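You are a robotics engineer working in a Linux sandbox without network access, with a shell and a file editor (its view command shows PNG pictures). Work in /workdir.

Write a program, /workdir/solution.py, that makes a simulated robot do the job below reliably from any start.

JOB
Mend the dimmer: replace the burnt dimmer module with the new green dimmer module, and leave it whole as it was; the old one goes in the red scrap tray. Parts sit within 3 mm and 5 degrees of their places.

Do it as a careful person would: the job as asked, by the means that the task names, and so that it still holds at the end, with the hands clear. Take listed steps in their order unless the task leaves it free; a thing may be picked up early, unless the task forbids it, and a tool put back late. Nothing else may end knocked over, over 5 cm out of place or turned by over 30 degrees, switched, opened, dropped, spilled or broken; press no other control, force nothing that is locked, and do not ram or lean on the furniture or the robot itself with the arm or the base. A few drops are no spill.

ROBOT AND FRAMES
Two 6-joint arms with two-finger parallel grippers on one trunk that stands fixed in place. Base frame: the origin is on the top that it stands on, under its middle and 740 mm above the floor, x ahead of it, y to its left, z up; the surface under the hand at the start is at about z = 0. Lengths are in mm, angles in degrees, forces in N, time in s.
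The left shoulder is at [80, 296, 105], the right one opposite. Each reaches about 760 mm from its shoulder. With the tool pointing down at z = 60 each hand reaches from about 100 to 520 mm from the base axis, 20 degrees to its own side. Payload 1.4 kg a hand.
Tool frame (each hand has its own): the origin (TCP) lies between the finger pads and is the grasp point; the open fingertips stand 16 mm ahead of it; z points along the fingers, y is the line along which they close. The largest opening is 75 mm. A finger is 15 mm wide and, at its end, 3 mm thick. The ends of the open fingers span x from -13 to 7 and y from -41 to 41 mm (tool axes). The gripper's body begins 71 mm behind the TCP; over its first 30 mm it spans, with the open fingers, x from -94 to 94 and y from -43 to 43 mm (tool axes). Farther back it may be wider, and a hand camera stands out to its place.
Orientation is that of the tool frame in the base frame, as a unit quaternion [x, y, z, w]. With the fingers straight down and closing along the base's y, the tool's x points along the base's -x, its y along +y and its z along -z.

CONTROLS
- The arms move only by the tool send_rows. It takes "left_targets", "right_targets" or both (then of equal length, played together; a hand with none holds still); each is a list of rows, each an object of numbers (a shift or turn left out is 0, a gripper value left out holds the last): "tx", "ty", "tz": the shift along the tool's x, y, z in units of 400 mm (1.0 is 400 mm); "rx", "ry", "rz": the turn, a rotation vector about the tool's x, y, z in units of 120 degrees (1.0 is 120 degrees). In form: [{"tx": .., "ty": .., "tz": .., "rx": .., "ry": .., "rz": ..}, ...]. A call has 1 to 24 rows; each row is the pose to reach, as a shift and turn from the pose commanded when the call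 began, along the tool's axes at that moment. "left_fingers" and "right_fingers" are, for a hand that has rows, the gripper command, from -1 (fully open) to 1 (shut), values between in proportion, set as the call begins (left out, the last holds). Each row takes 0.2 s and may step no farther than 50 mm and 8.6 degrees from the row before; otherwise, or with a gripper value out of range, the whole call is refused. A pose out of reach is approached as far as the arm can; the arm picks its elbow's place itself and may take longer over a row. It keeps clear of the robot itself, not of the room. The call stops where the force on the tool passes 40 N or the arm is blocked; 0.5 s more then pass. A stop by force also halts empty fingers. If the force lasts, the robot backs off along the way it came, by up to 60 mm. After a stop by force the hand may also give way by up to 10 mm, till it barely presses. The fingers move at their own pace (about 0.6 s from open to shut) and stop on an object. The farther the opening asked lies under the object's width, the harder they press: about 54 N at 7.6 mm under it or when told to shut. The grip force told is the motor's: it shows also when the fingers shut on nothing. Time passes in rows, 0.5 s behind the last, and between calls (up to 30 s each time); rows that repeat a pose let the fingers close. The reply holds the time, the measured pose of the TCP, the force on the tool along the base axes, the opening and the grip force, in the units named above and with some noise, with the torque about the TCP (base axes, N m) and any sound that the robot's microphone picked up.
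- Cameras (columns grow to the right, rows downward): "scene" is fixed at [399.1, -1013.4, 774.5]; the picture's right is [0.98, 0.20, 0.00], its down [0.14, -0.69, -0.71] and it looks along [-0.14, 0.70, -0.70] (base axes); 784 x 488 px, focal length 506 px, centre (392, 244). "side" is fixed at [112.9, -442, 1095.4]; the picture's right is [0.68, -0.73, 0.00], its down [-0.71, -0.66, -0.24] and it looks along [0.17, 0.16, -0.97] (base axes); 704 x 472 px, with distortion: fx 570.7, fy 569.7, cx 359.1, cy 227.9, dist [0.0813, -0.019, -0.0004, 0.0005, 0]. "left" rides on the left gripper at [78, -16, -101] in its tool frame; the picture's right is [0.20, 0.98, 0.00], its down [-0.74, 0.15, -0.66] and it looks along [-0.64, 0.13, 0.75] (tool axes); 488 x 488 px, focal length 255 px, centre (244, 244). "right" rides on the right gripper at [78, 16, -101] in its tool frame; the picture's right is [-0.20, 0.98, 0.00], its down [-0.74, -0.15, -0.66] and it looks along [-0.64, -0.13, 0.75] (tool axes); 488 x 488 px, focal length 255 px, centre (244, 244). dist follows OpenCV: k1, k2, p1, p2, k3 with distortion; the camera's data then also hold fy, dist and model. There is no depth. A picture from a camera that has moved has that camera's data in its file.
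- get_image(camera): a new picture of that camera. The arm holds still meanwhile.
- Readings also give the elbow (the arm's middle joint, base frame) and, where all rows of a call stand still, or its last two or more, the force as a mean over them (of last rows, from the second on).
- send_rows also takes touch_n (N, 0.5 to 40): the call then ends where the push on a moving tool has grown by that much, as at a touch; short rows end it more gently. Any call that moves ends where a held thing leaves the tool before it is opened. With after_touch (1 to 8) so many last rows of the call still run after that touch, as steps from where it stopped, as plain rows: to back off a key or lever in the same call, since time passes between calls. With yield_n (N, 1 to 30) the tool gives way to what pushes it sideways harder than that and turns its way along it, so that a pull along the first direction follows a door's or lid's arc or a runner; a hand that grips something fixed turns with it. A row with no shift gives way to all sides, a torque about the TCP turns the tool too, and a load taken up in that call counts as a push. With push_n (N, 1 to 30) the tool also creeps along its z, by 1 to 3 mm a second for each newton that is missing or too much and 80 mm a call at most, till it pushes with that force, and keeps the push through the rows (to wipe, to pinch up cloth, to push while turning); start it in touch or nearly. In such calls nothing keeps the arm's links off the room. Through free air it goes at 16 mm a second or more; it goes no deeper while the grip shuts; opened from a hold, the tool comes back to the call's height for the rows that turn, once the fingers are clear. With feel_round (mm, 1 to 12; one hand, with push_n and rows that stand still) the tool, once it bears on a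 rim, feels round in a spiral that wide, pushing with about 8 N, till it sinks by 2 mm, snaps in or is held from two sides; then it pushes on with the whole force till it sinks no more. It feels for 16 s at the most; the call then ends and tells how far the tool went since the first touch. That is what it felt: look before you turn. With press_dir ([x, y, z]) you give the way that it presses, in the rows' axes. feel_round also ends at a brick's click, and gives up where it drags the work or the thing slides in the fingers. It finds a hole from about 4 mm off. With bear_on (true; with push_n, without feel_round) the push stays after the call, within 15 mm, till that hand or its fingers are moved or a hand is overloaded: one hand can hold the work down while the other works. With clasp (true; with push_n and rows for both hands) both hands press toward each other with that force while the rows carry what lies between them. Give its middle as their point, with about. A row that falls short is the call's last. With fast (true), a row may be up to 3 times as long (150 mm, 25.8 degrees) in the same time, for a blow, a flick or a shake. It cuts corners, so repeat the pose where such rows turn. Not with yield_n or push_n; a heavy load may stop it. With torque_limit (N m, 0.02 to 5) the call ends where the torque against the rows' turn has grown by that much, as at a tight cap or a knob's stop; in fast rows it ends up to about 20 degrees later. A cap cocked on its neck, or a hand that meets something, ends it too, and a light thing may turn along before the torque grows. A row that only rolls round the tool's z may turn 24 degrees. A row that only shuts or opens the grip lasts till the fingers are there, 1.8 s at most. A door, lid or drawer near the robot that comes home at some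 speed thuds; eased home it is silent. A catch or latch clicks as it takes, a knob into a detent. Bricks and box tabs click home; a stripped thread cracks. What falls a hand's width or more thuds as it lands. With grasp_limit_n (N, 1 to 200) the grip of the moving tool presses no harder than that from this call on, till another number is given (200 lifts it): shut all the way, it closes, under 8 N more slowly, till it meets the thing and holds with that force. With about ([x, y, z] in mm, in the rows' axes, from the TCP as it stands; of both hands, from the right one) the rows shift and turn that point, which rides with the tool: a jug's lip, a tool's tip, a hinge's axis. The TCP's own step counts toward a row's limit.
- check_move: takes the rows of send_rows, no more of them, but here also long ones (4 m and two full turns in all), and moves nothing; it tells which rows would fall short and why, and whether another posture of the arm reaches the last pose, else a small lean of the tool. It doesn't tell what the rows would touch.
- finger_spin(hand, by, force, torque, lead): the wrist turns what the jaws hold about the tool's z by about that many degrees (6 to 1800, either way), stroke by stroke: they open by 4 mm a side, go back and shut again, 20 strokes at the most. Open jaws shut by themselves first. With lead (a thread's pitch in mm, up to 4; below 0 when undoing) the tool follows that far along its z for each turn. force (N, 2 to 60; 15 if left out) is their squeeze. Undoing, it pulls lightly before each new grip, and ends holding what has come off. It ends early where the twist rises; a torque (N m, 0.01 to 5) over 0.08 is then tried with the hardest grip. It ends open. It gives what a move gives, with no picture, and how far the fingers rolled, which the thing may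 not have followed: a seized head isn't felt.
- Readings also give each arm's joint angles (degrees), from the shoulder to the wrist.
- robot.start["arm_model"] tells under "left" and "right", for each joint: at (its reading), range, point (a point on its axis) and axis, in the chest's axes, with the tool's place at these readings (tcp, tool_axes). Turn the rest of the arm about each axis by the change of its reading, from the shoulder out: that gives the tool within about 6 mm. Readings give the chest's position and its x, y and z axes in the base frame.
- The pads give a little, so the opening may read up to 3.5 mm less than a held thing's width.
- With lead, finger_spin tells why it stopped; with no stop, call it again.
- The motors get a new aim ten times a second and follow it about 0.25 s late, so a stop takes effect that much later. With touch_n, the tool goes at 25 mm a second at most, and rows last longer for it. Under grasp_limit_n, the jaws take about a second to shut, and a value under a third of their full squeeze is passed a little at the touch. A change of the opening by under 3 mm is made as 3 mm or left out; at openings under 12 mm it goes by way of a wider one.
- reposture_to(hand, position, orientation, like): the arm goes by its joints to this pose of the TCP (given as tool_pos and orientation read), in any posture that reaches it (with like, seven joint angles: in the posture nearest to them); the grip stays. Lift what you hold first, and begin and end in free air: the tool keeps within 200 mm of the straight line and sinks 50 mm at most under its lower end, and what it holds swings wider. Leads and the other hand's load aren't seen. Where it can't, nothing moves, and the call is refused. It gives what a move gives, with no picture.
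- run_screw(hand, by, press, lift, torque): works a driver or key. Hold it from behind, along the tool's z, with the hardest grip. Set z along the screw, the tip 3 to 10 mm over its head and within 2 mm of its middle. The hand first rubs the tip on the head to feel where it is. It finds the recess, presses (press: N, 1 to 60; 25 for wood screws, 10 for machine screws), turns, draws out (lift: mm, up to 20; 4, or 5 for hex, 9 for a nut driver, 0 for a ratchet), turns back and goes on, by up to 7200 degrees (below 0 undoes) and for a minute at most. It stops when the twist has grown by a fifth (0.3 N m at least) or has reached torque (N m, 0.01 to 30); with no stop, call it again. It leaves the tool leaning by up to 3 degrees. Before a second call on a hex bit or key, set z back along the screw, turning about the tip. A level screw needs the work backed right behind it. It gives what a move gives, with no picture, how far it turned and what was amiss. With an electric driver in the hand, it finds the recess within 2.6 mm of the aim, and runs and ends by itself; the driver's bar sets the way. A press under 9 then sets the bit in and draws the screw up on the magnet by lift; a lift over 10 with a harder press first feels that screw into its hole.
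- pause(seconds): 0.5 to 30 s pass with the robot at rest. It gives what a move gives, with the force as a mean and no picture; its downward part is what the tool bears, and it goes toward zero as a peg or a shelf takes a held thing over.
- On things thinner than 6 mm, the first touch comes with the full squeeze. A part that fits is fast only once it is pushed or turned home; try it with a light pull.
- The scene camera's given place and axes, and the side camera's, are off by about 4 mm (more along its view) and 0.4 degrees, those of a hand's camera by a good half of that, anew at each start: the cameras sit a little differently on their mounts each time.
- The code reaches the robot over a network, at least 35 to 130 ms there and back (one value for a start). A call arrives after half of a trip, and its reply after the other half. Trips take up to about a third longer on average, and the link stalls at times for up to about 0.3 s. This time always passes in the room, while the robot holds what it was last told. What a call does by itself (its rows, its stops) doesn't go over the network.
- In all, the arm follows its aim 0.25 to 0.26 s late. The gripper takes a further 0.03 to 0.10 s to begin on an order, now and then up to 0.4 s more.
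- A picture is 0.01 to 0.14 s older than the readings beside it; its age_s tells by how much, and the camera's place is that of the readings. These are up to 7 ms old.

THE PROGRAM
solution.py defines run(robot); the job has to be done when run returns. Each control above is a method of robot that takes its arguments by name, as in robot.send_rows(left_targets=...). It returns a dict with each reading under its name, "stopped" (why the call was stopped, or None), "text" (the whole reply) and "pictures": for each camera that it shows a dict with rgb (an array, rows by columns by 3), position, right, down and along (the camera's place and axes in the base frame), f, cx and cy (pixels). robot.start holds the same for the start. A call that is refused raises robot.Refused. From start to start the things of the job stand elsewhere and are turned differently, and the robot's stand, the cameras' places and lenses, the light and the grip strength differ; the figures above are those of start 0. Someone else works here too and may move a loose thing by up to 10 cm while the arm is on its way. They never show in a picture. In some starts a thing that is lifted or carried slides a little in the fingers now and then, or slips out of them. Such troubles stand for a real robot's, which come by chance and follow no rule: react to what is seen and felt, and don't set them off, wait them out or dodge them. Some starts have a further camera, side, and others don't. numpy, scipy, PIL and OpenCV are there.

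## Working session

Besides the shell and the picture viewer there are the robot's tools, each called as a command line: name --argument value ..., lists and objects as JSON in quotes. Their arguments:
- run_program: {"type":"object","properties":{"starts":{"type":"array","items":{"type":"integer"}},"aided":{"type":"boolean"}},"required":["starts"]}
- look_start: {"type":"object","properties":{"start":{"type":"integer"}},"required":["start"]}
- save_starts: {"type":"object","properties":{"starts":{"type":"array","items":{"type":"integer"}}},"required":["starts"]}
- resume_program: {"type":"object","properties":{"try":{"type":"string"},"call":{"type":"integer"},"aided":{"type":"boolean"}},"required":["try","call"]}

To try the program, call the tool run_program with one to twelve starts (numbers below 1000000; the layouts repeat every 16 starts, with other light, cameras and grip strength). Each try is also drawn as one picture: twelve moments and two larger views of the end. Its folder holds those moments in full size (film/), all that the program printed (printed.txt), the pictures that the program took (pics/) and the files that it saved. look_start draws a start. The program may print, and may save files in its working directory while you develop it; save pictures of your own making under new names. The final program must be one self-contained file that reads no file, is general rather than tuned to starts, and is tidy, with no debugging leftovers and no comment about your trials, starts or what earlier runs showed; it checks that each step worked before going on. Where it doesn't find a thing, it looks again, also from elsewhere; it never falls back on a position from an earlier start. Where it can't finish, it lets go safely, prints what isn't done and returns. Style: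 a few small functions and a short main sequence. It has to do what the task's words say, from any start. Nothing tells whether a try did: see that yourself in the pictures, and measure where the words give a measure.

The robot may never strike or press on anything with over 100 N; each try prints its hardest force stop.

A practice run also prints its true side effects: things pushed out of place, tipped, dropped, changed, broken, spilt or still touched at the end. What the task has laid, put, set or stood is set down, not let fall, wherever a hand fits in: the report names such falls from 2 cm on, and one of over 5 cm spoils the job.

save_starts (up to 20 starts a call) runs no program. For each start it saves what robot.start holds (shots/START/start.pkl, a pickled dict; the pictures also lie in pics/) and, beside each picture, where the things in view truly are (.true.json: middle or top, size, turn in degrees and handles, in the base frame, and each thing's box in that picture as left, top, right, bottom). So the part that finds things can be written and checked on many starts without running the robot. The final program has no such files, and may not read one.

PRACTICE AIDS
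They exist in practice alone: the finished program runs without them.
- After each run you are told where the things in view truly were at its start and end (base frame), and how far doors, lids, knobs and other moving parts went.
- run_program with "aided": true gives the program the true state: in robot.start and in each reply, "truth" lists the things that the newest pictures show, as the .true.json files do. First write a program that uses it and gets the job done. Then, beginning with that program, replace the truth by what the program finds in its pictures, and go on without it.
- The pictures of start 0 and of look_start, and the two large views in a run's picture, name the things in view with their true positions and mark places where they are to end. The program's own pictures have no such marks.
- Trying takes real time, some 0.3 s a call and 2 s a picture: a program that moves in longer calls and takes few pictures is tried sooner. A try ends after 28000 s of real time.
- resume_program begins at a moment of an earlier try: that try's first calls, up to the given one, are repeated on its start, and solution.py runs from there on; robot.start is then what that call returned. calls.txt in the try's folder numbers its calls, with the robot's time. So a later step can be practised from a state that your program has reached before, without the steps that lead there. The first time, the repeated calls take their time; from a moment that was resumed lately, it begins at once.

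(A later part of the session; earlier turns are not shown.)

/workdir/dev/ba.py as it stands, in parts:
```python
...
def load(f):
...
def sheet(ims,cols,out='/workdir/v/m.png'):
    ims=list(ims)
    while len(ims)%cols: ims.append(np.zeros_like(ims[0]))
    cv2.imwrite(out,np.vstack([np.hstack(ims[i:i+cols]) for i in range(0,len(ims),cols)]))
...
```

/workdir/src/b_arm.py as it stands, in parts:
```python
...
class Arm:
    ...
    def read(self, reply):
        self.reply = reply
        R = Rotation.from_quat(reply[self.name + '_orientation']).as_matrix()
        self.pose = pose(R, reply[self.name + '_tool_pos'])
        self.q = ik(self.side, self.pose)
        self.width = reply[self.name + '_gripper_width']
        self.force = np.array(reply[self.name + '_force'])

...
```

```bash
cd /workdir; ls; ls src dev; cat mk.sh; wc -l src/*; cat src/a_geom.py src/b_arm.py
```

```text
dev
mk.sh
pics
runs
shots
solution.py
src
start0
v
dev:
ba.py
e1.py
e10.py
e11.py
e12.py
e13.py
e14.py
e2.py
e3.py
e4.py
e5.py
e6.py
e7.py
e8.py
e9.py
fit0.py
kin0.py
mont.py
pk.py
t1.py
t10.py
t11.py
t12.py
t13.py
t14.py
t2.py
t3.py
t4.py
t5.py
t6.py
t7.py
t8.py
t9.py
x2.py
xlib.py

src:
a_geom.py
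b_arm.py
c_edges.py
d_room.py
e_parts.py
#!/bin/bash
cd /workdir; cat src/a_geom.py src/b_arm.py src/c_edges.py src/d_room.py src/e_parts.py dev/x2.py "$@" > solution.py; python -c "exec(open('/workdir/solution.py').read())"
   51 src/a_geom.py
  130 src/b_arm.py
  122 src/c_edges.py
   28 src/d_room.py
   42 src/e_parts.py
  373 total
"""Mend the dimmer: knob and cover off, burnt module to the tray, new module in, cover and knob on."""
import cv2
import numpy as np
from numpy.linalg import inv, norm
from scipy.spatial.transform import Rotation


class Trouble(Exception):
    """A step did not work."""


# ---------------------------------------------------------------- poses (4 x 4, mm and degrees)

def pose(R, p):
    R, p = np.asarray(R, float), np.asarray(p, float)
    T = np.zeros(np.broadcast_shapes(R.shape[:-2], p.shape[:-1]) + (4, 4))
    T[..., :3, :3], T[..., :3, 3], T[..., 3, 3] = R, p, 1
    return T


def turn(axes, *angles):
    angles = np.stack(np.broadcast_arrays(*angles), -1).astype(float)
    R = Rotation.from_euler(axes, angles.reshape(-1, len(axes)), degrees=True).as_matrix()
    return pose(R.reshape(angles.shape[:-1] + (3, 3)), (0, 0, 0))


def shift(x=0, y=0, z=0):
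    return pose(np.eye(3), np.stack(np.broadcast_arrays(x, y, z), -1))


def flat(x, y, yaw, z=0):
    return shift(x, y, z) @ turn('Z', yaw)


def apply(T, points):
    return points @ np.swapaxes(T[..., :3, :3], -1, -2) + T[..., None, :3, 3]


def twist(v):
    return pose(Rotation.from_rotvec(v[3:], degrees=True).as_matrix(), v[:3])


def untwist(T):
    return np.r_[T[:3, 3], Rotation.from_matrix(T[:3, :3]).as_rotvec(degrees=True)]


def heading(T):
    return np.degrees(np.arctan2(T[..., 1, 0], T[..., 0, 0]))


DOWN, HALF = turn('Y', 180), turn('Z', 180)


# ---------------------------------------------------------------- the arms

UPPER, FORE, WRIST, BEND = 264, 252.25, 74, 13.76
REACH = np.array([44, 0, 166.3])
LIMITS = np.array([[-150, 150], [-88, 118], [15, 175], [-88, 88], [-88, 88], [-118, 118]])
STIFF = np.array([80, 80, 80, 10, 10, 10.])
STICK = np.array([.22, .75, .7, .65, .72, .45])


def links(side, q):
    """Shoulder, elbow, wrist joint and wrist centre, and the tool's pose, at joint angles q."""
    q = np.asarray(q, float)
    pitch = np.radians([q[..., 1], q[..., 1] + q[..., 2] - BEND, q[..., 1:4].sum(-1)])
    out = np.r_[[0 * q[..., 0]], (np.sin(pitch).T * [UPPER, FORE, WRIST]).T].cumsum(0) + 20
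    up = np.r_[[0 * q[..., 0]], (np.cos(pitch).T * [UPPER, FORE, WRIST]).T].cumsum(0) + 105
    swing = np.radians(q[..., 0])
    joints = np.stack([60 + out * np.cos(swing), 300 * side + out * np.sin(swing), up], -1)
    R = turn('ZYX', q[..., 0], q[..., 1:4].sum(-1), -q[..., 4]) @ turn('Z', q[..., 5])
    return joints, pose(R[..., :3, :3], joints[3] + R[..., :3, :3] @ REACH)


def fk(side, q):
    return links(side, q)[1]


def ik(side, T):
    """Joint angles for tool poses; out of reach, the elbow reads as straight."""
    x, y, z = np.moveaxis(T[..., :3, 3] - T[..., :3, :3] @ REACH - (60, 300 * side, 105), -1, 0)
    swing = np.degrees(np.arctan2(y, x))
    R = (turn('Z', -swing) @ T)[..., :3, :3]
    pitch = np.arctan2(R[..., 0, 2], R[..., 2, 2]) % (2 * np.pi)
    out, up = np.hypot(x, y) - 20 - WRIST * np.sin(pitch), z - WRIST * np.cos(pitch)
    bend = np.arccos(np.clip((out ** 2 + up ** 2 - UPPER ** 2 - FORE ** 2) / (2 * UPPER * FORE), -1, 1))
    lift = np.arctan2(out, up) - np.arctan2(FORE * np.sin(bend), UPPER + FORE * np.cos(bend))
    q = np.degrees([lift, bend, pitch - lift - bend, np.arcsin(R[..., 1, 2].clip(-1, 1)),
                    np.arctan2(R[..., 1, 0], R[..., 1, 1])])
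    return np.stack([swing, *q], -1) + [0, 0, BEND, -BEND, 0, 0]


def slack(q):
    return np.minimum(q - LIMITS[:, 0], LIMITS[:, 1] - q).min(-1)


def jacobian(side, q):
    T = fk(side, q + np.r_[np.zeros((1, 6)), np.eye(6) * 1e-3])
    spin = Rotation.from_matrix(T[1:, :3, :3] @ T[0, :3, :3].T).as_rotvec()
    return np.c_[(T[1:, :3, 3] - T[0, :3, 3]) / 1000, spin].T / np.radians(1e-3)


class Arm:
    def __init__(self, robot, name):
        self.robot, self.name, self.side = robot, name, 1 if name == 'left' else -1
        self.read(robot.start)
        self.aim = self.pose
        self.lag = np.array([-STICK, STICK])

    def read(self, reply):
        self.reply = reply
        R = Rotation.from_quat(reply[self.name + '_orientation']).as_matrix()
        self.pose = pose(R, reply[self.name + '_tool_pos'])
        self.q = ik(self.side, self.pose)
        self.width = reply[self.name + '_gripper_width']
        self.force = np.array(reply[self.name + '_force'])

    def sync(self):
        """Command the present pose outright, so that the commanded pose is known from here on."""
        self.aim = self.pose
        self.read(self.robot.reposture_to(hand=self.name, position=self.pose[:3, 3].tolist(),
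                                          orientation=Rotation.from_matrix(self.pose[:3, :3]).as_quat().tolist()))

    def send(self, way, opening=None, **options):
        """Command these joint angles, one a row."""
        if opening is not None:
            options[self.name + '_fingers'] = float(1 - 2 * opening / 75)
        way = fk(self.side, way)
        for start in range(0, len(way), 24):
            part = way[start:start + 24]
            rows = [untwist(T) / np.repeat([400, 120], 3) for T in inv(self.aim) @ part]
            rows = [dict(zip(('tx', 'ty', 'tz', 'rx', 'ry', 'rz'), row.tolist())) for row in rows]
            self.read(self.robot.send_rows(**{self.name + '_targets': rows}, **options))
            self.aim = self.pose if self.reply['stopped'] else part[-1]
            if self.reply['stopped']:
                raise Trouble(f"the {self.name} arm was stopped: {self.reply['stopped']}")

    def run(self, way, pace=35, rest=1, **options):
        """Go through these joint angles, by at most pace mm a row."""
        rows = [ik(self.side, self.aim)]
        for q in way:
            T = fk(self.side, np.linspace(rows[-1], q, 9))
            steps = np.abs([untwist(U) for U in inv(T[:-1]) @ T[1:]])
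            count = 8 * max(norm(steps[:, :3], axis=1).max() / pace, norm(steps[:, 3:], axis=1).max() / 7)
            rows += list(np.linspace(rows[-1], q, int(count) + 2)[1:])
        self.send(rows[1:] + rows[-1:] * rest, **options)

    def grip(self, opening, **options):
        self.send([ik(self.side, self.aim)] * 5, opening, **options)

    def step(self, T, pace=6):
        """A short straight move that makes up for the joints' friction."""
        start, goal = self.q, ik(self.side, T)
        way = (goal > start).astype(int)
        share = (abs(goal - start) / .08).clip(0, 1)
        lag = self.lag.mean(0) + share * (self.lag[way, range(6)] - self.lag.mean(0))
        v = untwist(inv(self.pose) @ T)
        count = int(max(norm(v[:3]) / pace, norm(v[3:]) / 3)) + 1
        line = ik(self.side, np.array([self.pose @ twist(v * k / count) for k in range(count + 1)]))
        self.run(line + lag, rest=1)
        moved = (self.q - start) * np.sign(goal - start) > .15
        self.lag[way, range(6)] += .5 * moved * (goal + lag - self.q - self.lag[way, range(6)])

    def calibrate(self, picture):
        """Find where the camera truly sits, from the open fingers in its picture."""
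        picture = prepared(picture)
        tool, share = fit(picture, FINGERS, self.pose, reaches=(14, 10, 6, 4, 3, 2), doubt=(3, 3, 3, .2, .2, .2))
        self.told = inv(self.pose) @ picture['pose']
        self.mount = inv(tool) @ picture['pose']
        return share > .7

    def look(self):
        self.seen = self.robot.get_image(camera=self.name)
        picture = prepared(self.seen['pictures'][self.name])
        self.pose = picture['pose'] @ inv(self.told)
        self.q = ik(self.side, self.pose)
        picture['pose'] = self.pose @ self.mount
        picture['clear'][335:] = 0
        for s in BOTH:
            blank_out(picture, self.pose, (FINGER + (0, self.width / 2, 0)) * (1, s, 1), 2)
        return picture
```

```bash
cd /workdir; cat src/c_edges.py src/d_room.py src/e_parts.py
```

```text
# ---------------------------------------------------------------- fitting a part's edges to a picture

BRIGHT, COOL, WARM = np.array([.5, .35, .15]), np.array([0, .2, .8]), np.array([1, 0, -.8])
TAN, GREEN, BLUE = np.array([.7, .3, -1]), np.array([-.3, 1, -.7]), np.array([-.3, -.6, .9])
WHITE = np.array([1., 0, 0])


def line(a, b, out, tint):
    """Edge points as rows: place, way along, way out, the tint that is stronger inside, and a flag."""
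    a, b = np.array(a, float), np.array(b, float)
    count = max(2, int(norm(b - a) / 2 + .37))
    places = a + ((np.arange(count) + .5) / count)[:, None] * (b - a)
    return np.c_[places, np.tile(np.r_[(b - a) / norm(b - a), out, tint, 0], (count, 1))]


def rect(a, b, z, tint, x=0, y=0, corner=1.5):
    return np.vstack([line((x + corner - a, y + s * b, z), (x + a - corner, y + s * b, z), (0, s, 0), tint) for s in (-1, 1)]
                     + [line((x + s * a, y + corner - b, z), (x + s * a, y + b - corner, z), (s, 0, 0), tint) for s in (-1, 1)])


def ring(r, z, tint, x=0, y=0):
    angle = np.linspace(0, 2 * np.pi, max(10, int(3 * r + .37)), endpoint=False)
    out = np.c_[np.cos(angle), np.sin(angle), 0 * angle]
    return np.c_[out * r + (x, y, z), np.cross((0, 0, 1), out), out, np.tile(np.r_[tint, 0], (len(out), 1))]


def outline(edges):
    """Flag top edges that show only where the side below them is turned away."""
    return np.c_[edges[:, :12], np.ones(len(edges))]


def block(a, b, low, high, x=0, y=0):
    return np.c_[np.r_[np.eye(3), -np.eye(3)], [a + x, b + y, high, a - x, b - y, -low]]


def drum(r, low, high):
    angle = np.arange(16) * np.pi / 8
    return np.r_[np.c_[np.cos(angle), np.sin(angle), 0 * angle, 0 * angle + .98 * r], [[0, 0, 1, high], [0, 0, -1, -low]]]


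def hidden(points, eye, solids):
    """Which points lie behind one of these convex solids (rows: a face's normal and distance)."""
    behind = np.zeros(len(points), bool)
    for solid in solids:
        outside, rate = points @ solid[:, :3].T - solid[:, 3] + .3, (eye - points) @ solid[:, :3].T + 1e-9
        behind |= np.where(rate < 0, -outside / rate, 0).max(1).clip(0) < np.where(rate > 0, -outside / rate, 1).min(1)
    return behind


def prepared(picture):
    """The picture with its camera's pose and a mask of what it shows clearly."""
    axes = Rotation.from_matrix(np.c_[picture['right'], picture['down'], picture['along']])
    clear = np.zeros(picture['rgb'].shape[:2], 'u1')
    clear[4:-4, 4:-4] = 1
    return dict(picture, pose=pose(axes.as_matrix(), picture['position']), clear=clear,
                smooth=cv2.GaussianBlur(picture['rgb'].astype('f4'), (0, 0), .6))


def project(picture, points):
    """Pixels of points given in the camera's own frame."""
    xy = points[..., :2] / points[..., 2:].clip(1)
    if 'dist' in picture:
        k1, k2 = picture['dist'][:2]
        r2 = (xy ** 2).sum(-1, keepdims=True).clip(0, 1.5)
        xy = xy * (1 + k1 * r2 + k2 * r2 ** 2)
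    return xy * (picture['f'], picture.get('fy', picture['f'])) + (picture['cx'] - .5, picture['cy'] - .5)


def find_edges(picture, edges, T, reach):
    """For each edge point: the nearest such edge in the picture, its normal there, and a weight."""
    at, along, out = (project(picture, apply(T, edges[:, :3] + d)) for d in (0, .1 * edges[:, 3:6], .1 * edges[:, 6:9]))
    normal = (along - at)[:, ::-1] * (-1, 1)
    normal *= (np.where((normal * (out - at)).sum(1) < 0, -1, 1) / norm(normal, axis=1))[:, None]
    steps = np.arange(-reach - 1, reach + 1.1, .5)
    grid = (at[:, None] + steps[:, None] * normal[:, None]).astype('f4')
    tint = (cv2.remap(picture['smooth'], grid, None, cv2.INTER_CUBIC, borderMode=cv2.BORDER_REPLICATE) * edges[:, None, 9:12]).sum(2)
    drop, steps = tint[:, :-4] - tint[:, 4:], steps[2:-2]
    a, b, c = drop[:, :-2], drop[:, 1:-1], drop[:, 2:]
    peaks = (b >= a) * (b > c) * b.clip(0)
    best = np.arange(len(at)), (peaks * np.exp(-.5 * (steps[1:-1] / reach) ** 2)).argmax(1)
    offset = steps[1:-1][best[1]] + .25 * (a - c)[best] / np.minimum((a - 2 * b + c)[best], -1e-6)
    weight = (peaks[best] / 20).clip(0, 1) * (peaks[best] > 5)
    return at + normal * offset.clip(-reach, reach)[:, None], normal, weight


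def in_view(picture, shape, T):
    edges = shape.edges
    pixels = project(picture, apply(T, edges[:, :3]))
    clear = cv2.remap(picture['clear'], pixels[None].astype('f4'), None, cv2.INTER_NEAREST)[0] > 0
    eye = inv(T)[:3, 3]
    facing = ((eye - edges[:, :3]) * edges[:, 6:9]).sum(1) * edges[:, 12] > 0
    return clear & ~facing & ~hidden(edges[:, :3], eye, shape.solids)


def fit(picture, shape, guess, reaches=(6, 5, 4, 3, 2, 2), doubt=(10, 10, 10, 3, 3, 3)):
    """The part's pose near the guess, and the share of its edges that the picture bears out."""
    camera = picture['pose']
    T = start = inv(camera) @ guess
    prior = np.diag(1 / np.array(doubt, float) ** 2)
    probes = np.array([twist(v) for v in np.r_[np.zeros((1, 6)), np.eye(6) * 1e-3]])
    for reach in reaches:
        seen = shape.edges[in_view(picture, shape, T)]
        if len(seen) < 15:
            return guess, 0
        found, normal, weight = find_edges(picture, seen, T, reach)
        for narrow in (3, 6, 9, 12):
            miss = ((project(picture, apply(T @ probes, seen[:, :3])) - found) * normal).sum(-1)
            slope, miss = (miss[1:] - miss[0]) / 1e-3, miss[0]
            trust = weight / (1 + (miss / max(.4, reach / narrow)) ** 2) ** 2
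            T = T @ twist(-np.linalg.solve((slope * trust) @ slope.T + prior,
                                           slope @ (trust * miss) + prior @ untwist(inv(start) @ T)))
    return camera @ T, np.mean((weight > 0) & (abs(miss) < 1))


def blank_out(picture, T, points, margin):
    """Take the outline of these points, carried by pose T, out of what the picture shows clearly."""
    pixels = project(picture, apply(inv(picture['pose']) @ T, points))
    hull = cv2.convexHull(np.int32(pixels.clip(-2000, 2000)))
    cv2.fillPoly(picture['clear'], [hull], 0)
    cv2.polylines(picture['clear'], [hull], True, 0, 2 * margin)


# ---------------------------------------------------------------- keeping clear

def hand_balls(side, opening):
    """The gripper and its camera as balls (x, y, z, radius) in the tool's frame."""
    half = [(-3, 1, 11, 6), (-8, 2, -5, 11), (-8, 5, -25, 13), (-28, 5, -25, 13),
            (-8, 10, -50, 17), (-38, 10, -50, 17), (-70, 10, -55, 17)]
    half = [(x, y + opening / 2, z, r) for x, y, z, r in half]
    half += [(x, max(28, opening / 2 + 14), -78, 20) for x in (-12, -44, -76)]
    return np.array(half + [(x, -y, z, r) for x, y, z, r in half] + [(-44, 0, z, 34) for z in (-90, -125, -160)]
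                    + [(84, -16 * side, -106, 20), (50, -11 * side, -112, 10), (20, -7 * side, -118, 10)])


def arm_balls(side, q, opening):
    """Centres and radii of the balls that fill an arm at these joint angles."""
    (shoulder, elbow, wrist, centre), tool = links(side, q)
    hand = hand_balls(side, opening)
    limbs = [shoulder + (elbow - shoulder) * t for t in np.linspace(0, 1, 6)]
    limbs += [elbow + (wrist - elbow) * t for t in np.linspace(.2, 1, 5)]
    limbs += [centre - 62 * turn('ZY', q[..., 0], q[..., 1:4].sum(-1))[..., :3, 0]]
    return np.concatenate([apply(tool, hand[:, :3]), np.stack(limbs, -2)], -2), np.r_[hand[:, 3], [42] * 11, 35]


def gap(one, other):
    (a, ra), (b, rb) = one, other
    square = (a ** 2).sum(-1)[..., :, None] + (b ** 2).sum(-1)[..., None, :] - 2 * a @ np.swapaxes(b, -1, -2)
    return (np.sqrt(square.clip(0)) - ra[:, None] - rb).min((-1, -2))


# ---------------------------------------------------------------- the parts, each with its origin under its middle

class Shape:
    def __init__(self, edges, solids, half):
        self.edges, self.solids, self.half = np.vstack(edges), solids, np.array(half, float)

    def under(self, top, z):
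        """This shape with another one seated on it at height z."""
        lifted = [solid + np.c_[0 * solid[:, :3], z * solid[:, 2]] for solid in top.solids]
        return Shape([self.edges, top.edges + z * np.eye(13)[2]], self.solids + lifted,
                     np.maximum(self.half, top.half + (0, 0, z)))


BOTH = (-1, 1)
FLOOR, EAR, RIM, SHAFT, KNOB_SEAT = 4, 8, 12, 43, 34
PLATE = Shape([outline(rect(73, 29.5, 7.5, BRIGHT, corner=8)), rect(73, 29.5, .3, WARM, corner=8)]
              + [ring(2.1, 7.8, -BRIGHT, 63 * s) for s in BOTH], [block(73, 29.5, 0, 7.5)], (73, 29.5, EAR))
BASE = Shape([PLATE.edges, rect(29.3, 19.3, RIM, -BRIGHT)] + [ring(3.8, RIM, -BRIGHT, 39 * s) for s in BOTH],
             PLATE.solids + [block(49.8, 26.8, EAR, 11.5)], (73, 29.5, RIM))
MODULE = Shape([outline(rect(29.1, 19.05, 18.1, GREEN)), rect(29.1, 19.05, 17, GREEN), rect(29, 19, 1.6, -COOL),
                outline(ring(7.45, 23.6, WHITE)), outline(ring(2.7, 38.7, WHITE))]
               + [edges for s in BOTH for edges in (
                   outline(rect(4.25, 12.85, 23.8, BLUE, 22 * s, 0, 1)), rect(4.25, 12.85, 18.1, BLUE, 22 * s, 0, 1),
                   rect(7.8, 2.85, 18.1, -GREEN, 0, 13.9 * s, 1), *(ring(2.6, 24.2, WHITE, 22 * s, 7 * t) for t in BOTH))],
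               [block(29, 19, 0, 18.1), drum(7.45, 18, 23.6), drum(2.9, 23, 38.5)]
               + [block(4.25, 12.85, 18, 23.8, 22 * s) for s in BOTH] + [block(7.8, 2.85, 18, 22, 0, 13.9 * s) for s in BOTH],
               (29, 19, 24))
LID = Shape([outline(rect(52.5, 29.5, 23.9, BRIGHT)), ring(4.2, 25, -BRIGHT)]
            + [line((x * s, -13, 25), (x * s, 13, 25), (out * s, 0, 0), -BRIGHT) for s in BOTH
               for x, out in ((29.2, -1), (44.6, 1))], [block(52.5, 29.5, 0, 23.9)], (52.5, 29.5, 25))
COVER = Shape([LID.edges, rect(52.5, 29.5, 0, WARM)], LID.solids, LID.half)
KNOB = Shape([outline(ring(15.7, 16, TAN)), ring(15.7, 0, TAN)], [drum(15.5, 0, 15)], (16, 16, 18))
FINGER = np.array([(7, 0, 16), (7, 2, 16), (8, 26, -60), (-70, 0, -60)], float)
FINGERS = Shape([line(np.multiply(a, (1, s, 1)), np.multiply(b, (1, s, 1)), (0, out * s, 0), -COOL) for s in BOTH
                 for a, b, out in (((-7.4, 36.45, 8), (-37.55, 38.25, -25), -1), ((7.55, 39.15, 13), (7.45, 42.2, -3), 1),
                                   ((7.7, 42.3, -10), (7.6, 54.85, -40), 1))], [], (0, 0, 0))


def corners(half):
    return np.array([(x, y, z) for x in BOTH for y in BOTH for z in (0, 1)]) * half
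```

```bash
cd /workdir; cat dev/x2.py dev/e13.py dev/e14.py; cat dev/pk.py
```

```text
import pickle
np.set_printoptions(precision=2, suppress=True, linewidth=170)
def snap(arm, name, cam=None):
    cam = cam or arm.name
    r = arm.robot.get_image(camera=cam); arm.seen = r
    pickle.dump({**arm.reply, **r}, open(name+'.pkl', 'wb'))
    return r['pictures'][cam]
def true(t, name):
    a = [a for a in t['truth'] if a['name'] == name and 'centre' in a][0]
    return flat(*a['centre'][:2], a['yaw'])
def short(t):
    print('      ', ' | '.join(f"{a['name'].replace('dimmer ','')} {np.array(a['centre'])} y{a['yaw']} t{a['tilt']}" for a in t['truth'] if 'dimmer' in a['name'] and 'centre' in a))
def go(arm, T, **k):
    q = ik(arm.side, T)
    if slack(q) < 0: print('UNREACHABLE', q); return False
    arm.run([q], **k); return True
def say(arm, tag=''):
    extra = [l for l in arm.reply['text'].split('\n') if not l.startswith(('left', 'right', 'clock', 'chest'))]
    print(tag, 't', arm.reply['clock'], 'p', untwist(arm.pose @ DOWN), 'F', arm.force, 'w', arm.width, extra or '')
def keep(p, name): pickle.dump({'pictures': {'cam': p}}, open(name+'.pkl', 'wb'))
def seek(p, shape, W, span=12):
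    best = max((fit(p, shape, W @ shift(x, y), reaches=(6, 3)) for x in np.arange(-span, span+1, 6) for y in np.arange(-span, span+1, 6)), key=lambda r: r[1])
    return fit(p, shape, best[0])
def both(arm, held, G, target, D, tag=''):
    p = arm.look(); keep(p, f'p{len(KEPT)}'); KEPT.append(1)
    P, q1 = fit(p, held, arm.pose @ G, reaches=(4, 3, 2, 2))
    blank_out(p, P, corners(held.half) if held is not KNOB else np.r_[ring(16, 0, TAN), ring(16, 17, TAN)][:, :3], 3)
    D, q2 = fit(p, target, D, reaches=(10, 8, 6, 4, 3, 2, 2))
    print(len(KEPT)-1, tag, 'rel', untwist(inv(D) @ P), f'q {q1:.2f} {q2:.2f}', 'D', untwist(D)[[0, 1, 2, 5]], 'F', arm.force, [l for l in arm.reply['text'].split('\n') if 'heard' in l] or '')
    return inv(arm.pose) @ P, D
KEPT = []
def pick(R, shape, W, z):
    go(R, W @ shift(z=110) @ DOWN); go(R, W @ shift(z=70) @ DOWN); W1, q = seek(R.look(), shape, W); print('pick', q)
    if shape is KNOB: W1 = pose(W[:3, :3], W1[:3, 3])
    W = W1
    R.step(W @ shift(z=z+15) @ DOWN); R.step(W @ shift(z=z) @ DOWN); R.grip(0); G = inv(R.pose) @ W; go(R, W @ shift(z=100) @ DOWN)
    P, q = fit(R.look(), shape, R.pose @ G); G = inv(R.pose) @ P; print('in hand', q, untwist(G @ DOWN)); return G
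def arm_of(robot, name):
    a = Arm(robot, name); a.sync()
    if a.width < 74: a.grip(75)
    print('calibrated', a.calibrate(robot.get_image(camera=name)['pictures'][name]), untwist(a.told @ inv(a.mount))); return a
def tipped(half, c, x, y, z, tilt):
    at = np.r_[half[:2] * c, 0]
    return shift(*(at + (x * c[0], y * c[1], z))) @ turn('XY', *(np.degrees(tilt / 2 / half[1::-1]) * (-c[1], c[0]))) @ shift(*-at)
def run(robot):
    R = arm_of(robot, 'right')
    G = pick(R, MODULE, flat(258, -452, -61), 25)
    D = flat(314, -79, -32); go(R, D @ shift(z=110) @ DOWN); go(R, D @ shift(-40, 0, 30) @ inv(G)); p = R.look(); blank_out(p, R.pose @ G, corners(MODULE.half), 3); D, q = seek(p, BASE, D); print(q)
    for c in ((1, 1), (-1, -1), (1, -1), (-1, 1)):
        c = np.array(c); way = lambda *a: D @ tipped(MODULE.half, c, *a) @ inv(G)
        R.step(way(-3, -3, RIM + 12, 6))
        for i in range(2):
            G, D = both(R, MODULE, G, BASE, D, 'hover'); R.step(way(-3, -3, RIM + 4, 6))
        G, D = both(R, MODULE, G, BASE, D, 'hover'); D2 = D
        for a in ((-3, -3, RIM - 3, 6), (2, 1.5, RIM - 3, 6), (5, 3.5, RIM - 4, 3), (8, 5.5, RIM - 5, 0), (8, 5.5, RIM - 10, 0)):
            R.step(way(*a), pace=3); _, D2 = both(R, MODULE, G, BASE, D2, str(a))
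        D = D2; short(R.seen)
        if c[0] + c[1] == 0 and c[1] > 0: break
        R.step(shift(z=20) @ R.pose)
    R.step(shift(z=1) @ R.pose); R.grip(55); say(R); G, D = both(R, MODULE, G, BASE, D, 'free'); short(R.seen)
    for z, yaw, tilt in ((60, 0, 0), (90, 0, 0), (70, 40, -20), (70, 90, 0), (70, 130, -20), (70, 180, 0)):
        if go(R, D @ flat(0, 0, yaw, z) @ turn('Y', tilt) @ DOWN): G, D = both(R, MODULE, inv(R.pose) @ D @ shift(z=4), BASE, D, 'view')

def run(robot):
    R = arm_of(robot, 'right')
    D = flat(311, -85, -33); go(R, D @ shift(z=90) @ DOWN); D, q = seek(R.look(), PLATE, D); print(q)
    G = pick(R, COVER, flat(243, -155, -51), 22)
    go(R, D @ shift(z=50) @ inv(G)); G, D = both(R, COVER, G, PLATE, D, 'high')
    for o in ((0, 0), (1.5, 0), (0, 1.5), (-1.5, 0), (0, -1.5)):
        for z in (28, 24, 22, 18, 14, 10, 6):
            R.step(D @ shift(*o, z) @ inv(G)); G, D = both(R, COVER, G, PLATE, D, f'{o} {z}')
        short(R.seen); R.step(shift(z=16) @ R.pose)
import sys, cv2, numpy as np, pickle, os
# pk.py dir cols scale crop(x0,y0,x1,y1) names...
d, cols, sc, crop = sys.argv[1], int(sys.argv[2]), float(sys.argv[3]), [int(a) for a in sys.argv[4].split(',')]
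ims=[]
for n in sys.argv[5:]:
    P=pickle.load(open(f'{d}/{n}.pkl','rb'))['pictures']; p=list(P.values())[0]
    im=p['rgb'][crop[1]:crop[3],crop[0]:crop[2],::-1]
    im=cv2.resize(im,None,fx=sc,fy=sc,interpolation=cv2.INTER_CUBIC)
    cv2.putText(im,n,(5,18),0,.6,(0,255,255),2); ims.append(im)
while len(ims)%cols: ims.append(np.zeros_like(ims[0]))
cv2.imwrite('v/m.png',np.vstack([np.hstack(ims[i:i+cols]) for i in range(0,len(ims),cols)]))
```

```bash
cd /workdir; cat runs/020_start12/printed.txt | head -60; python dev/pk.py runs/020_start12 3 1.2 0,0,488,488 p0 p2 p7; cat dev/ba.py
```

```text
calibrated True [-0.83  2.05  5.13 -0.11 -0.03  0.04]
0.9947916666666666
pick 0.6666666666666666
in hand 0.5340909090909091 [ 4.68  0.4  18.14 -0.37  2.26  0.99]
0 high rel [-0.46 -5.18 53.7  -0.78  1.03 -1.26] q 0.52 1.00 D [308.41 -80.07   2.53 -33.71] F [-1.2 -1.6 -1.2] 
1 (0, 0) 28 rel [-0.01 -1.33 26.29 -0.01 -0.28  0.29] q 0.51 1.00 D [308.48 -80.54   2.55 -33.77] F [-0.2 -0.2 -0.5] 
2 (0, 0) 24 rel [-0.27  0.61 25.85  0.29 -0.36  0.28] q 0.53 1.00 D [308.82 -80.82   2.09 -34.03] F [-1.1 -0.8 -0.4] 
3 (0, 0) 22 rel [-0.89 -1.16 21.18 -0.52 -0.48 -0.16] q 0.63 0.98 D [309.36 -81.3    2.25 -33.95] F [-0.3  0.2  1.4] 
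4 (0, 0) 18 rel [-1.9  -1.4  17.28  0.06  0.14  0.34] q 0.54 0.98 D [309.54 -81.72   2.32 -34.  ] F [0.6 0.7 1. ] 
5 (0, 0) 14 rel [-0.01 -1.94 13.63 -1.04 -0.26 -0.25] q 0.53 0.95 D [309.84 -81.86   2.23 -34.12] F [-2.4  0.2 -0.3] 
6 (0, 0) 10 rel [-1.02  0.42 10.39  0.55 -0.05  0.63] q 0.53 0.95 D [309.71 -81.35   2.52 -34.05] F [1.7 1.4 0.3] 
7 (0, 0) 6 rel [-1.18  0.39 10.63  0.51 -0.11  0.53] q 0.54 0.95 D [309.93 -82.07   1.46 -34.08] F [ 0.9 -0.8  4.4] 
       base [311. -85.   6.] y-33.0 t0 | green module [310. -86.  24.] y-33.0 t0 | cover [310. -86.  22.] y-32.0 t1 | knob [ 329. -200.    9.] y-33.0 t0 | burnt module [ 229. -330.   20.] y-30.0 t0
8 (1.5, 0) 28 rel [ 1.49 -1.13 25.88 -0.57 -0.16 -0.42] q 0.53 1.00 D [309.13 -82.02   2.11 -33.87] F [-2.2 -1.7 -1. ] 
9 (1.5, 0) 24 rel [ 1.29 -1.16 21.87 -0.04 -0.34  0.11] q 0.54 1.00 D [309.21 -81.56   2.45 -33.78] F [1.4 1.6 0.8] 
10 (1.5, 0) 22 rel [ 0.47 -0.92 21.9  -0.36 -0.03  0.15] q 0.53 1.00 D [309.   -81.78   2.17 -33.87] F [-1.5  0.7 -0.3] 
11 (1.5, 0) 18 rel [ 0.32 -1.39 18.56 -0.22 -0.03  0.13] q 0.57 0.98 D [309.01 -81.47   1.51 -33.78] F [-1.2  0.2  0.9] 
12 (1.5, 0) 14 rel [ 0.73 -0.55 13.97  0.53 -0.17  0.26] q 0.54 0.98 D [309.25 -81.53   1.3  -33.84] F [ 1.9 -0.4  2.9] 
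13 (1.5, 0) 10 rel [ 0.63 -0.46 14.29  0.59 -0.32  0.33] q 0.55 0.96 D [309.5  -81.76   0.88 -33.9 ] F [-2.7 -0.8  1.3] 
14 (1.5, 0) 6 rel [ 0.56 -0.56 13.82  0.26  0.03  0.07] q 0.57 0.95 D [309.1  -81.42   0.91 -33.86] F [0.6 0.  5.9] 
       base [310. -86.   6.] y-32.0 t0 | green module [310. -86.  24.] y-32.0 t0 | cover [311. -87.  25.] y-33.0 t1 | knob [ 329. -200.    9.] y-33.0 t0 | burnt module [ 229. -330.   20.] y-30.0 t0
15 (0, 1.5) 28 rel [ 2.09  2.63 28.29  0.56 -0.36  0.09] q 0.53 0.98 D [308.27 -80.12   1.22 -33.54] F [-0.6 -1.6 -0.1] 
16 (0, 1.5) 24 rel [-0.6  -0.9  19.86 -1.46  0.26 -0.2 ] q 0.60 0.95 D [307.89 -80.1    1.21 -33.62] F [ 0.2 -0.1 -0.2] 
17 (0, 1.5) 22 rel [-1.51 -0.58 20.83  0.47  0.44  0.88] q 0.55 0.98 D [309.36 -81.19   1.99 -33.75] F [ 0.5  1.6 -0.2] 
18 (0, 1.5) 18 rel [-0.41 -1.95 16.17 -1.03  0.34 -0.38] q 0.53 0.98 D [308.36 -80.98   1.61 -33.58] F [-2.  -1.3 -0.6] 
19 (0, 1.5) 14 rel [-1.   -0.09 14.9   0.47  0.28  0.72] q 0.55 0.95 D [308.45 -80.4    2.5  -33.6 ] F [ 1.8  0.6 -0.7] 
20 (0, 1.5) 10 rel [-0.95  0.08 10.68 -0.62  0.09 -0.5 ] q 0.56 0.95 D [308.78 -80.64   1.69 -33.6 ] F [-0.4 -1.4  0. ] 
21 (0, 1.5) 6 rel [-1.47  0.18  9.73 -0.07  0.45  0.13] q 0.54 0.95 D [308.72 -81.07   1.58 -33.62] F [2.2 0.4 5.7] 
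       base [310. -86.   6.] y-32.0 t0 | green module [311. -86.  24.] y-32.0 t0 | cover [310. -85.  22.] y-32.0 t1 | knob [ 329. -200.    9.] y-33.0 t0 | burnt module [ 229. -330.   20.] y-30.0 t0
22 (-1.5, 0) 28 rel [-1.65 -0.64 26.68 -0.45  0.27 -0.08] q 0.59 1.00 D [307.76 -81.02   2.13 -33.5 ] F [ 0.4 -0.1 -2.2] 
23 (-1.5, 0) 24 rel [-0.45  2.08 25.2   0.92 -0.31 -0.02] q 0.54 0.98 D [307.84 -80.44   2.01 -33.42] F [ 1.5  0.9 -1. ] 
24 (-1.5, 0) 22 rel [-1.96 -0.89 22.16 -0.48 -0.13  0.02] q 0.52 0.98 D [307.39 -80.95   1.77 -33.46] F [-0.2 -0.9 -0.5] 
25 (-1.5, 0) 18 rel [-1.32  0.68 17.07  0.51 -0.05  0.39] q 0.55 0.95 D [307.62 -81.11   1.88 -33.49] F [-1.1 -0.7  0.2] 
26 (-1.5, 0) 14 rel [-1.7  -1.16 13.83  0.41  0.01  0.41] q 0.54 0.95 D [307.71 -80.98   1.79 -33.49] F [-0.2  0.3 -0.6] 
27 (-1.5, 0) 10 rel [-1.01 -0.42 10.4  -0.38 -0.17 -0.24] q 0.51 0.98 D [307.93 -80.83   1.9  -33.48] F [-0.5 -0.6  0.6] 
28 (-1.5, 0) 6 rel [-1.61  0.15  9.47  0.06  0.16  0.16] q 0.55 0.95 D [307.66 -80.51   2.27 -33.39] F [ 2.4 -0.9  4.9] 
       base [310. -86.   6.] y-32.0 t0 | green module [310. -86.  24.] y-32.0 t0 | cover [309. -85.  22.] y-32.0 t1 | knob [ 329. -200.    9.] y-33.0 t0 | burnt module [ 229. -330.   20.] y-30.0 t0
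29 (0, -1.5) 28 rel [-2.07 -1.91 26.74 -0.45  0.1   0.31] q 0.62 0.98 D [308.06 -82.18   2.71 -33.61] F [-0.5  0.4 -1.6] 
30 (0, -1.5) 24 rel [-1.36 -0.61 23.37  0.15 -0.14  0.32] q 0.64 0.98 D [308.58 -81.89   2.66 -33.67] F [1.  0.2 0. ] 
31 (0, -1.5) 22 rel [-0.4  -0.19 20.97  0.33 -0.15  0.29] q 0.57 0.98 D [308.24 -82.06   2.11 -33.65] F [-0.6 -0.4  0. ] 
32 (0, -1.5) 18 rel [-1.04 -1.61 16.96  0.56 -0.24  0.36] q 0.53 0.98 D [308.39 -82.2    2.25 -33.7 ] F [0.9 0.4 0.6] 
33 (0, -1.5) 14 rel [-1.06 -1.7  15.57 -0.05 -0.5   0.16] q 0.53 0.95 D [308.27 -82.18   1.55 -33.67] F [-2.1 -0.3  0.3] 
34 (0, -1.5) 10 rel [-1.24 -1.44 13.03  0.26 -0.07  0.56] q 0.53 0.95 D [308.44 -82.04   1.77 -33.72] F [-0.7 -0.4  1.7] 
35 (0, -1.5) 6 rel [-1.37 -1.33 12.8   0.47  0.22  0.53] q 0.55 0.95 D [308.51 -82.17   1.69 -33.7 ] F [-1.3 -1.7  4.5] 
       base [309. -86.   6.] y-32.0 t0 | green module [309. -86.  24.] y-32.0 t0 | cover [308. -87.  25.] y-32.0 t1 | knob [ 329. -200.    9.] y-33.0 t0 | burnt module [ 229. -330.   20.] y-30.0 t0
import pickle,sys
for f in ('a_geom','b_arm','c_edges','e_parts'): exec(open(f'/workdir/src/{f}.py').read())
camera_pose=lambda p:p['pose']
np.set_printoptions(precision=2, suppress=True, linewidth=170)
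FINGER=np.array([(5,0,17),(5,3,17),(8,27,-60),(-70,0,-60)],float)
def load(f):
    d=pickle.load(open(f'/workdir/runs/{f}.pkl','rb')); h,p=list(d['pictures'].items())[0]
    if 'pose' not in p: p=prepared(p)
    m=p['clear']
    if h+'_orientation' in d:
        m[335:]=0; T=pose(Rotation.from_quat(d[h+'_orientation']).as_matrix(),d[h+'_tool_pos']); w=d[h+'_gripper_width']
        if norm((inv(T)@camera_pose(p))[:3,3]-(78,0,-101))<20:
            for s in (-1,1): blank_out(p,T,(FINGER+(0,w/2,0))*(1,s,1),3)
    return d,h,p
def true(t, name):
    a = [a for a in t['truth'] if a['name'] == name and 'centre' in a][0]
    return flat(*a['centre'][:2], a['yaw'], a['foot_top_z'][0])
def multi(p,E,S,W,span=20,st=5,turns=(-4,0,4)):
    best=(None,-1)
    for x in np.arange(-span,span+1,st):
        for y in np.arange(-span,span+1,st):
            for a in turns:
                r=fit(p,Shape([E],S,0),W@flat(x,y,a),reaches=(6,3))
                if r[1]>best[1]: best=r
    return fit(p,Shape([E],S,0),best[0],doubt=(30,30,30,10,10,10))
def draw(p,E,S,W,sc=5,size=None):
    T=inv(camera_pose(p))@W; V=E[in_view(p,Shape([E],S,0),T)]; uv=project(p,apply(T,V[:,:3]))
    img=cv2.GaussianBlur(p['rgb'].astype('f4'),(0,0),.6); f,n,w=find_edges(p,V,T,2); e=((f-uv)*n).sum(1)
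    lo=np.maximum(uv.min(0)-10,0).astype(int); hi=(uv.max(0)+10).astype(int)
    im=np.ascontiguousarray(p['rgb'][lo[1]:hi[1],lo[0]:hi[0],::-1])
    if size: sc=size/max(im.shape[:2])
    im=cv2.resize(im,None,fx=sc,fy=sc,interpolation=cv2.INTER_CUBIC)
    for q,a,b in zip(uv,e,w):
        cv2.circle(im,tuple(np.int32((q-lo+.5)*sc)),2,(0,255,0) if b>0 and abs(a)<.4 else (0,255,255) if b>0 and abs(a)<1 else (0,0,255),-1)
    if size: im=cv2.copyMakeBorder(im,0,max(0,size-im.shape[0]),0,max(0,size-im.shape[1]),0)[:size,:size]
    return im
def sheet(ims,cols,out='/workdir/v/m.png'):
    ims=list(ims)
    while len(ims)%cols: ims.append(np.zeros_like(ims[0]))
    cv2.imwrite(out,np.vstack([np.hstack(ims[i:i+cols]) for i in range(0,len(ims),cols)]))
def bundle(views,P,rounds=(3,3,2,2,2,2)):
    """views: [picture, model function, world pose]"""
    keys=list(P); x=np.array([P[k] for k in keys],float); x0=x.copy(); n=len(x)
    for reach in rounds:
        N=n+6*len(views); H=np.zeros((N,N)); g=np.zeros(N); tot=[]
        for i,(p,model,W) in enumerate(views):
            E,S=model(**dict(zip(keys,x))); T=inv(camera_pose(p))@W; m=in_view(p,Shape([E],S,0),T)
            f,nr,w=find_edges(p,E[m],T,reach)
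            res=lambda E,T:((project(p,apply(T,E[m,:3]))-f)*nr).sum(1)
            e=res(E,T); J=np.zeros((len(e),N))
            for k in range(n): J[:,k]=(res(model(**dict(zip(keys,x+1e-5*np.eye(n)[k])))[0],T)-e)/1e-5
            for k in range(6): J[:,n+6*i+k]=(res(E,T@twist(np.eye(6)[k]*1e-4))-e)/1e-4
            w=w/(1+(e/(reach/3.5))**2)**2; H+=J.T@(J*w[:,None]); g+=J.T@(w*e); tot.append(np.median(abs(e)))
        H[:n,:n]+=np.eye(n)*.1; g[:n]+=.1*(x-x0); d=-np.linalg.solve(H+np.eye(N)*1e-4,g); x+=d[:n]
        for i,v in enumerate(views): v[2]=v[2]@twist(d[n+6*i:n+6*i+6])
    print('res',np.array(tot)); sd=np.sqrt(np.diag(inv(H+np.eye(N)*1e-4)))[:n]*.3
    print({k:(round(a,2),round(b,2)) for k,a,b in zip(keys,x.tolist(),sd.tolist())})
    return dict(zip(keys,x))
def rectify(p,W,z,a,b,sc=8):
    X,Y=np.meshgrid(np.arange(-a*sc,a*sc+1)/sc,np.arange(b*sc,-b*sc-1,-1)/sc); T=inv(camera_pose(p))@W
    uv=project(p,apply(T,np.dstack([X,Y,X*0+z]))).astype('f4')
    im=cv2.remap(np.ascontiguousarray(p['rgb'][:,:,::-1]),uv[...,0],uv[...,1],cv2.INTER_CUBIC)
    for x in range(-a//10*10+10,a,10):
        for y in range(-b//10*10+10,b,10): cv2.drawMarker(im,(int((x+a)*sc),int((b-y)*sc)),(0,0,255),cv2.MARKER_CROSS,7)
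    return im
```

```bash
cd /workdir; cat > dev/t15.py <<'EOF'
exec(open('/workdir/dev/ba.py').read())
import json
P=[load(f'020_start12/p{i}')[2] for i in (0,1,7,14)]
ims=[]
for p in P:
    T=p['pose']@inv(np.eye(4))
    ims.append(cv2.resize(p['rgb'][:,:,::-1],None,fx=1.5,fy=1.5,interpolation=cv2.INTER_CUBIC))
sheet(ims,2)
EOF
python dev/t15.py
```

```text
(no output)
```

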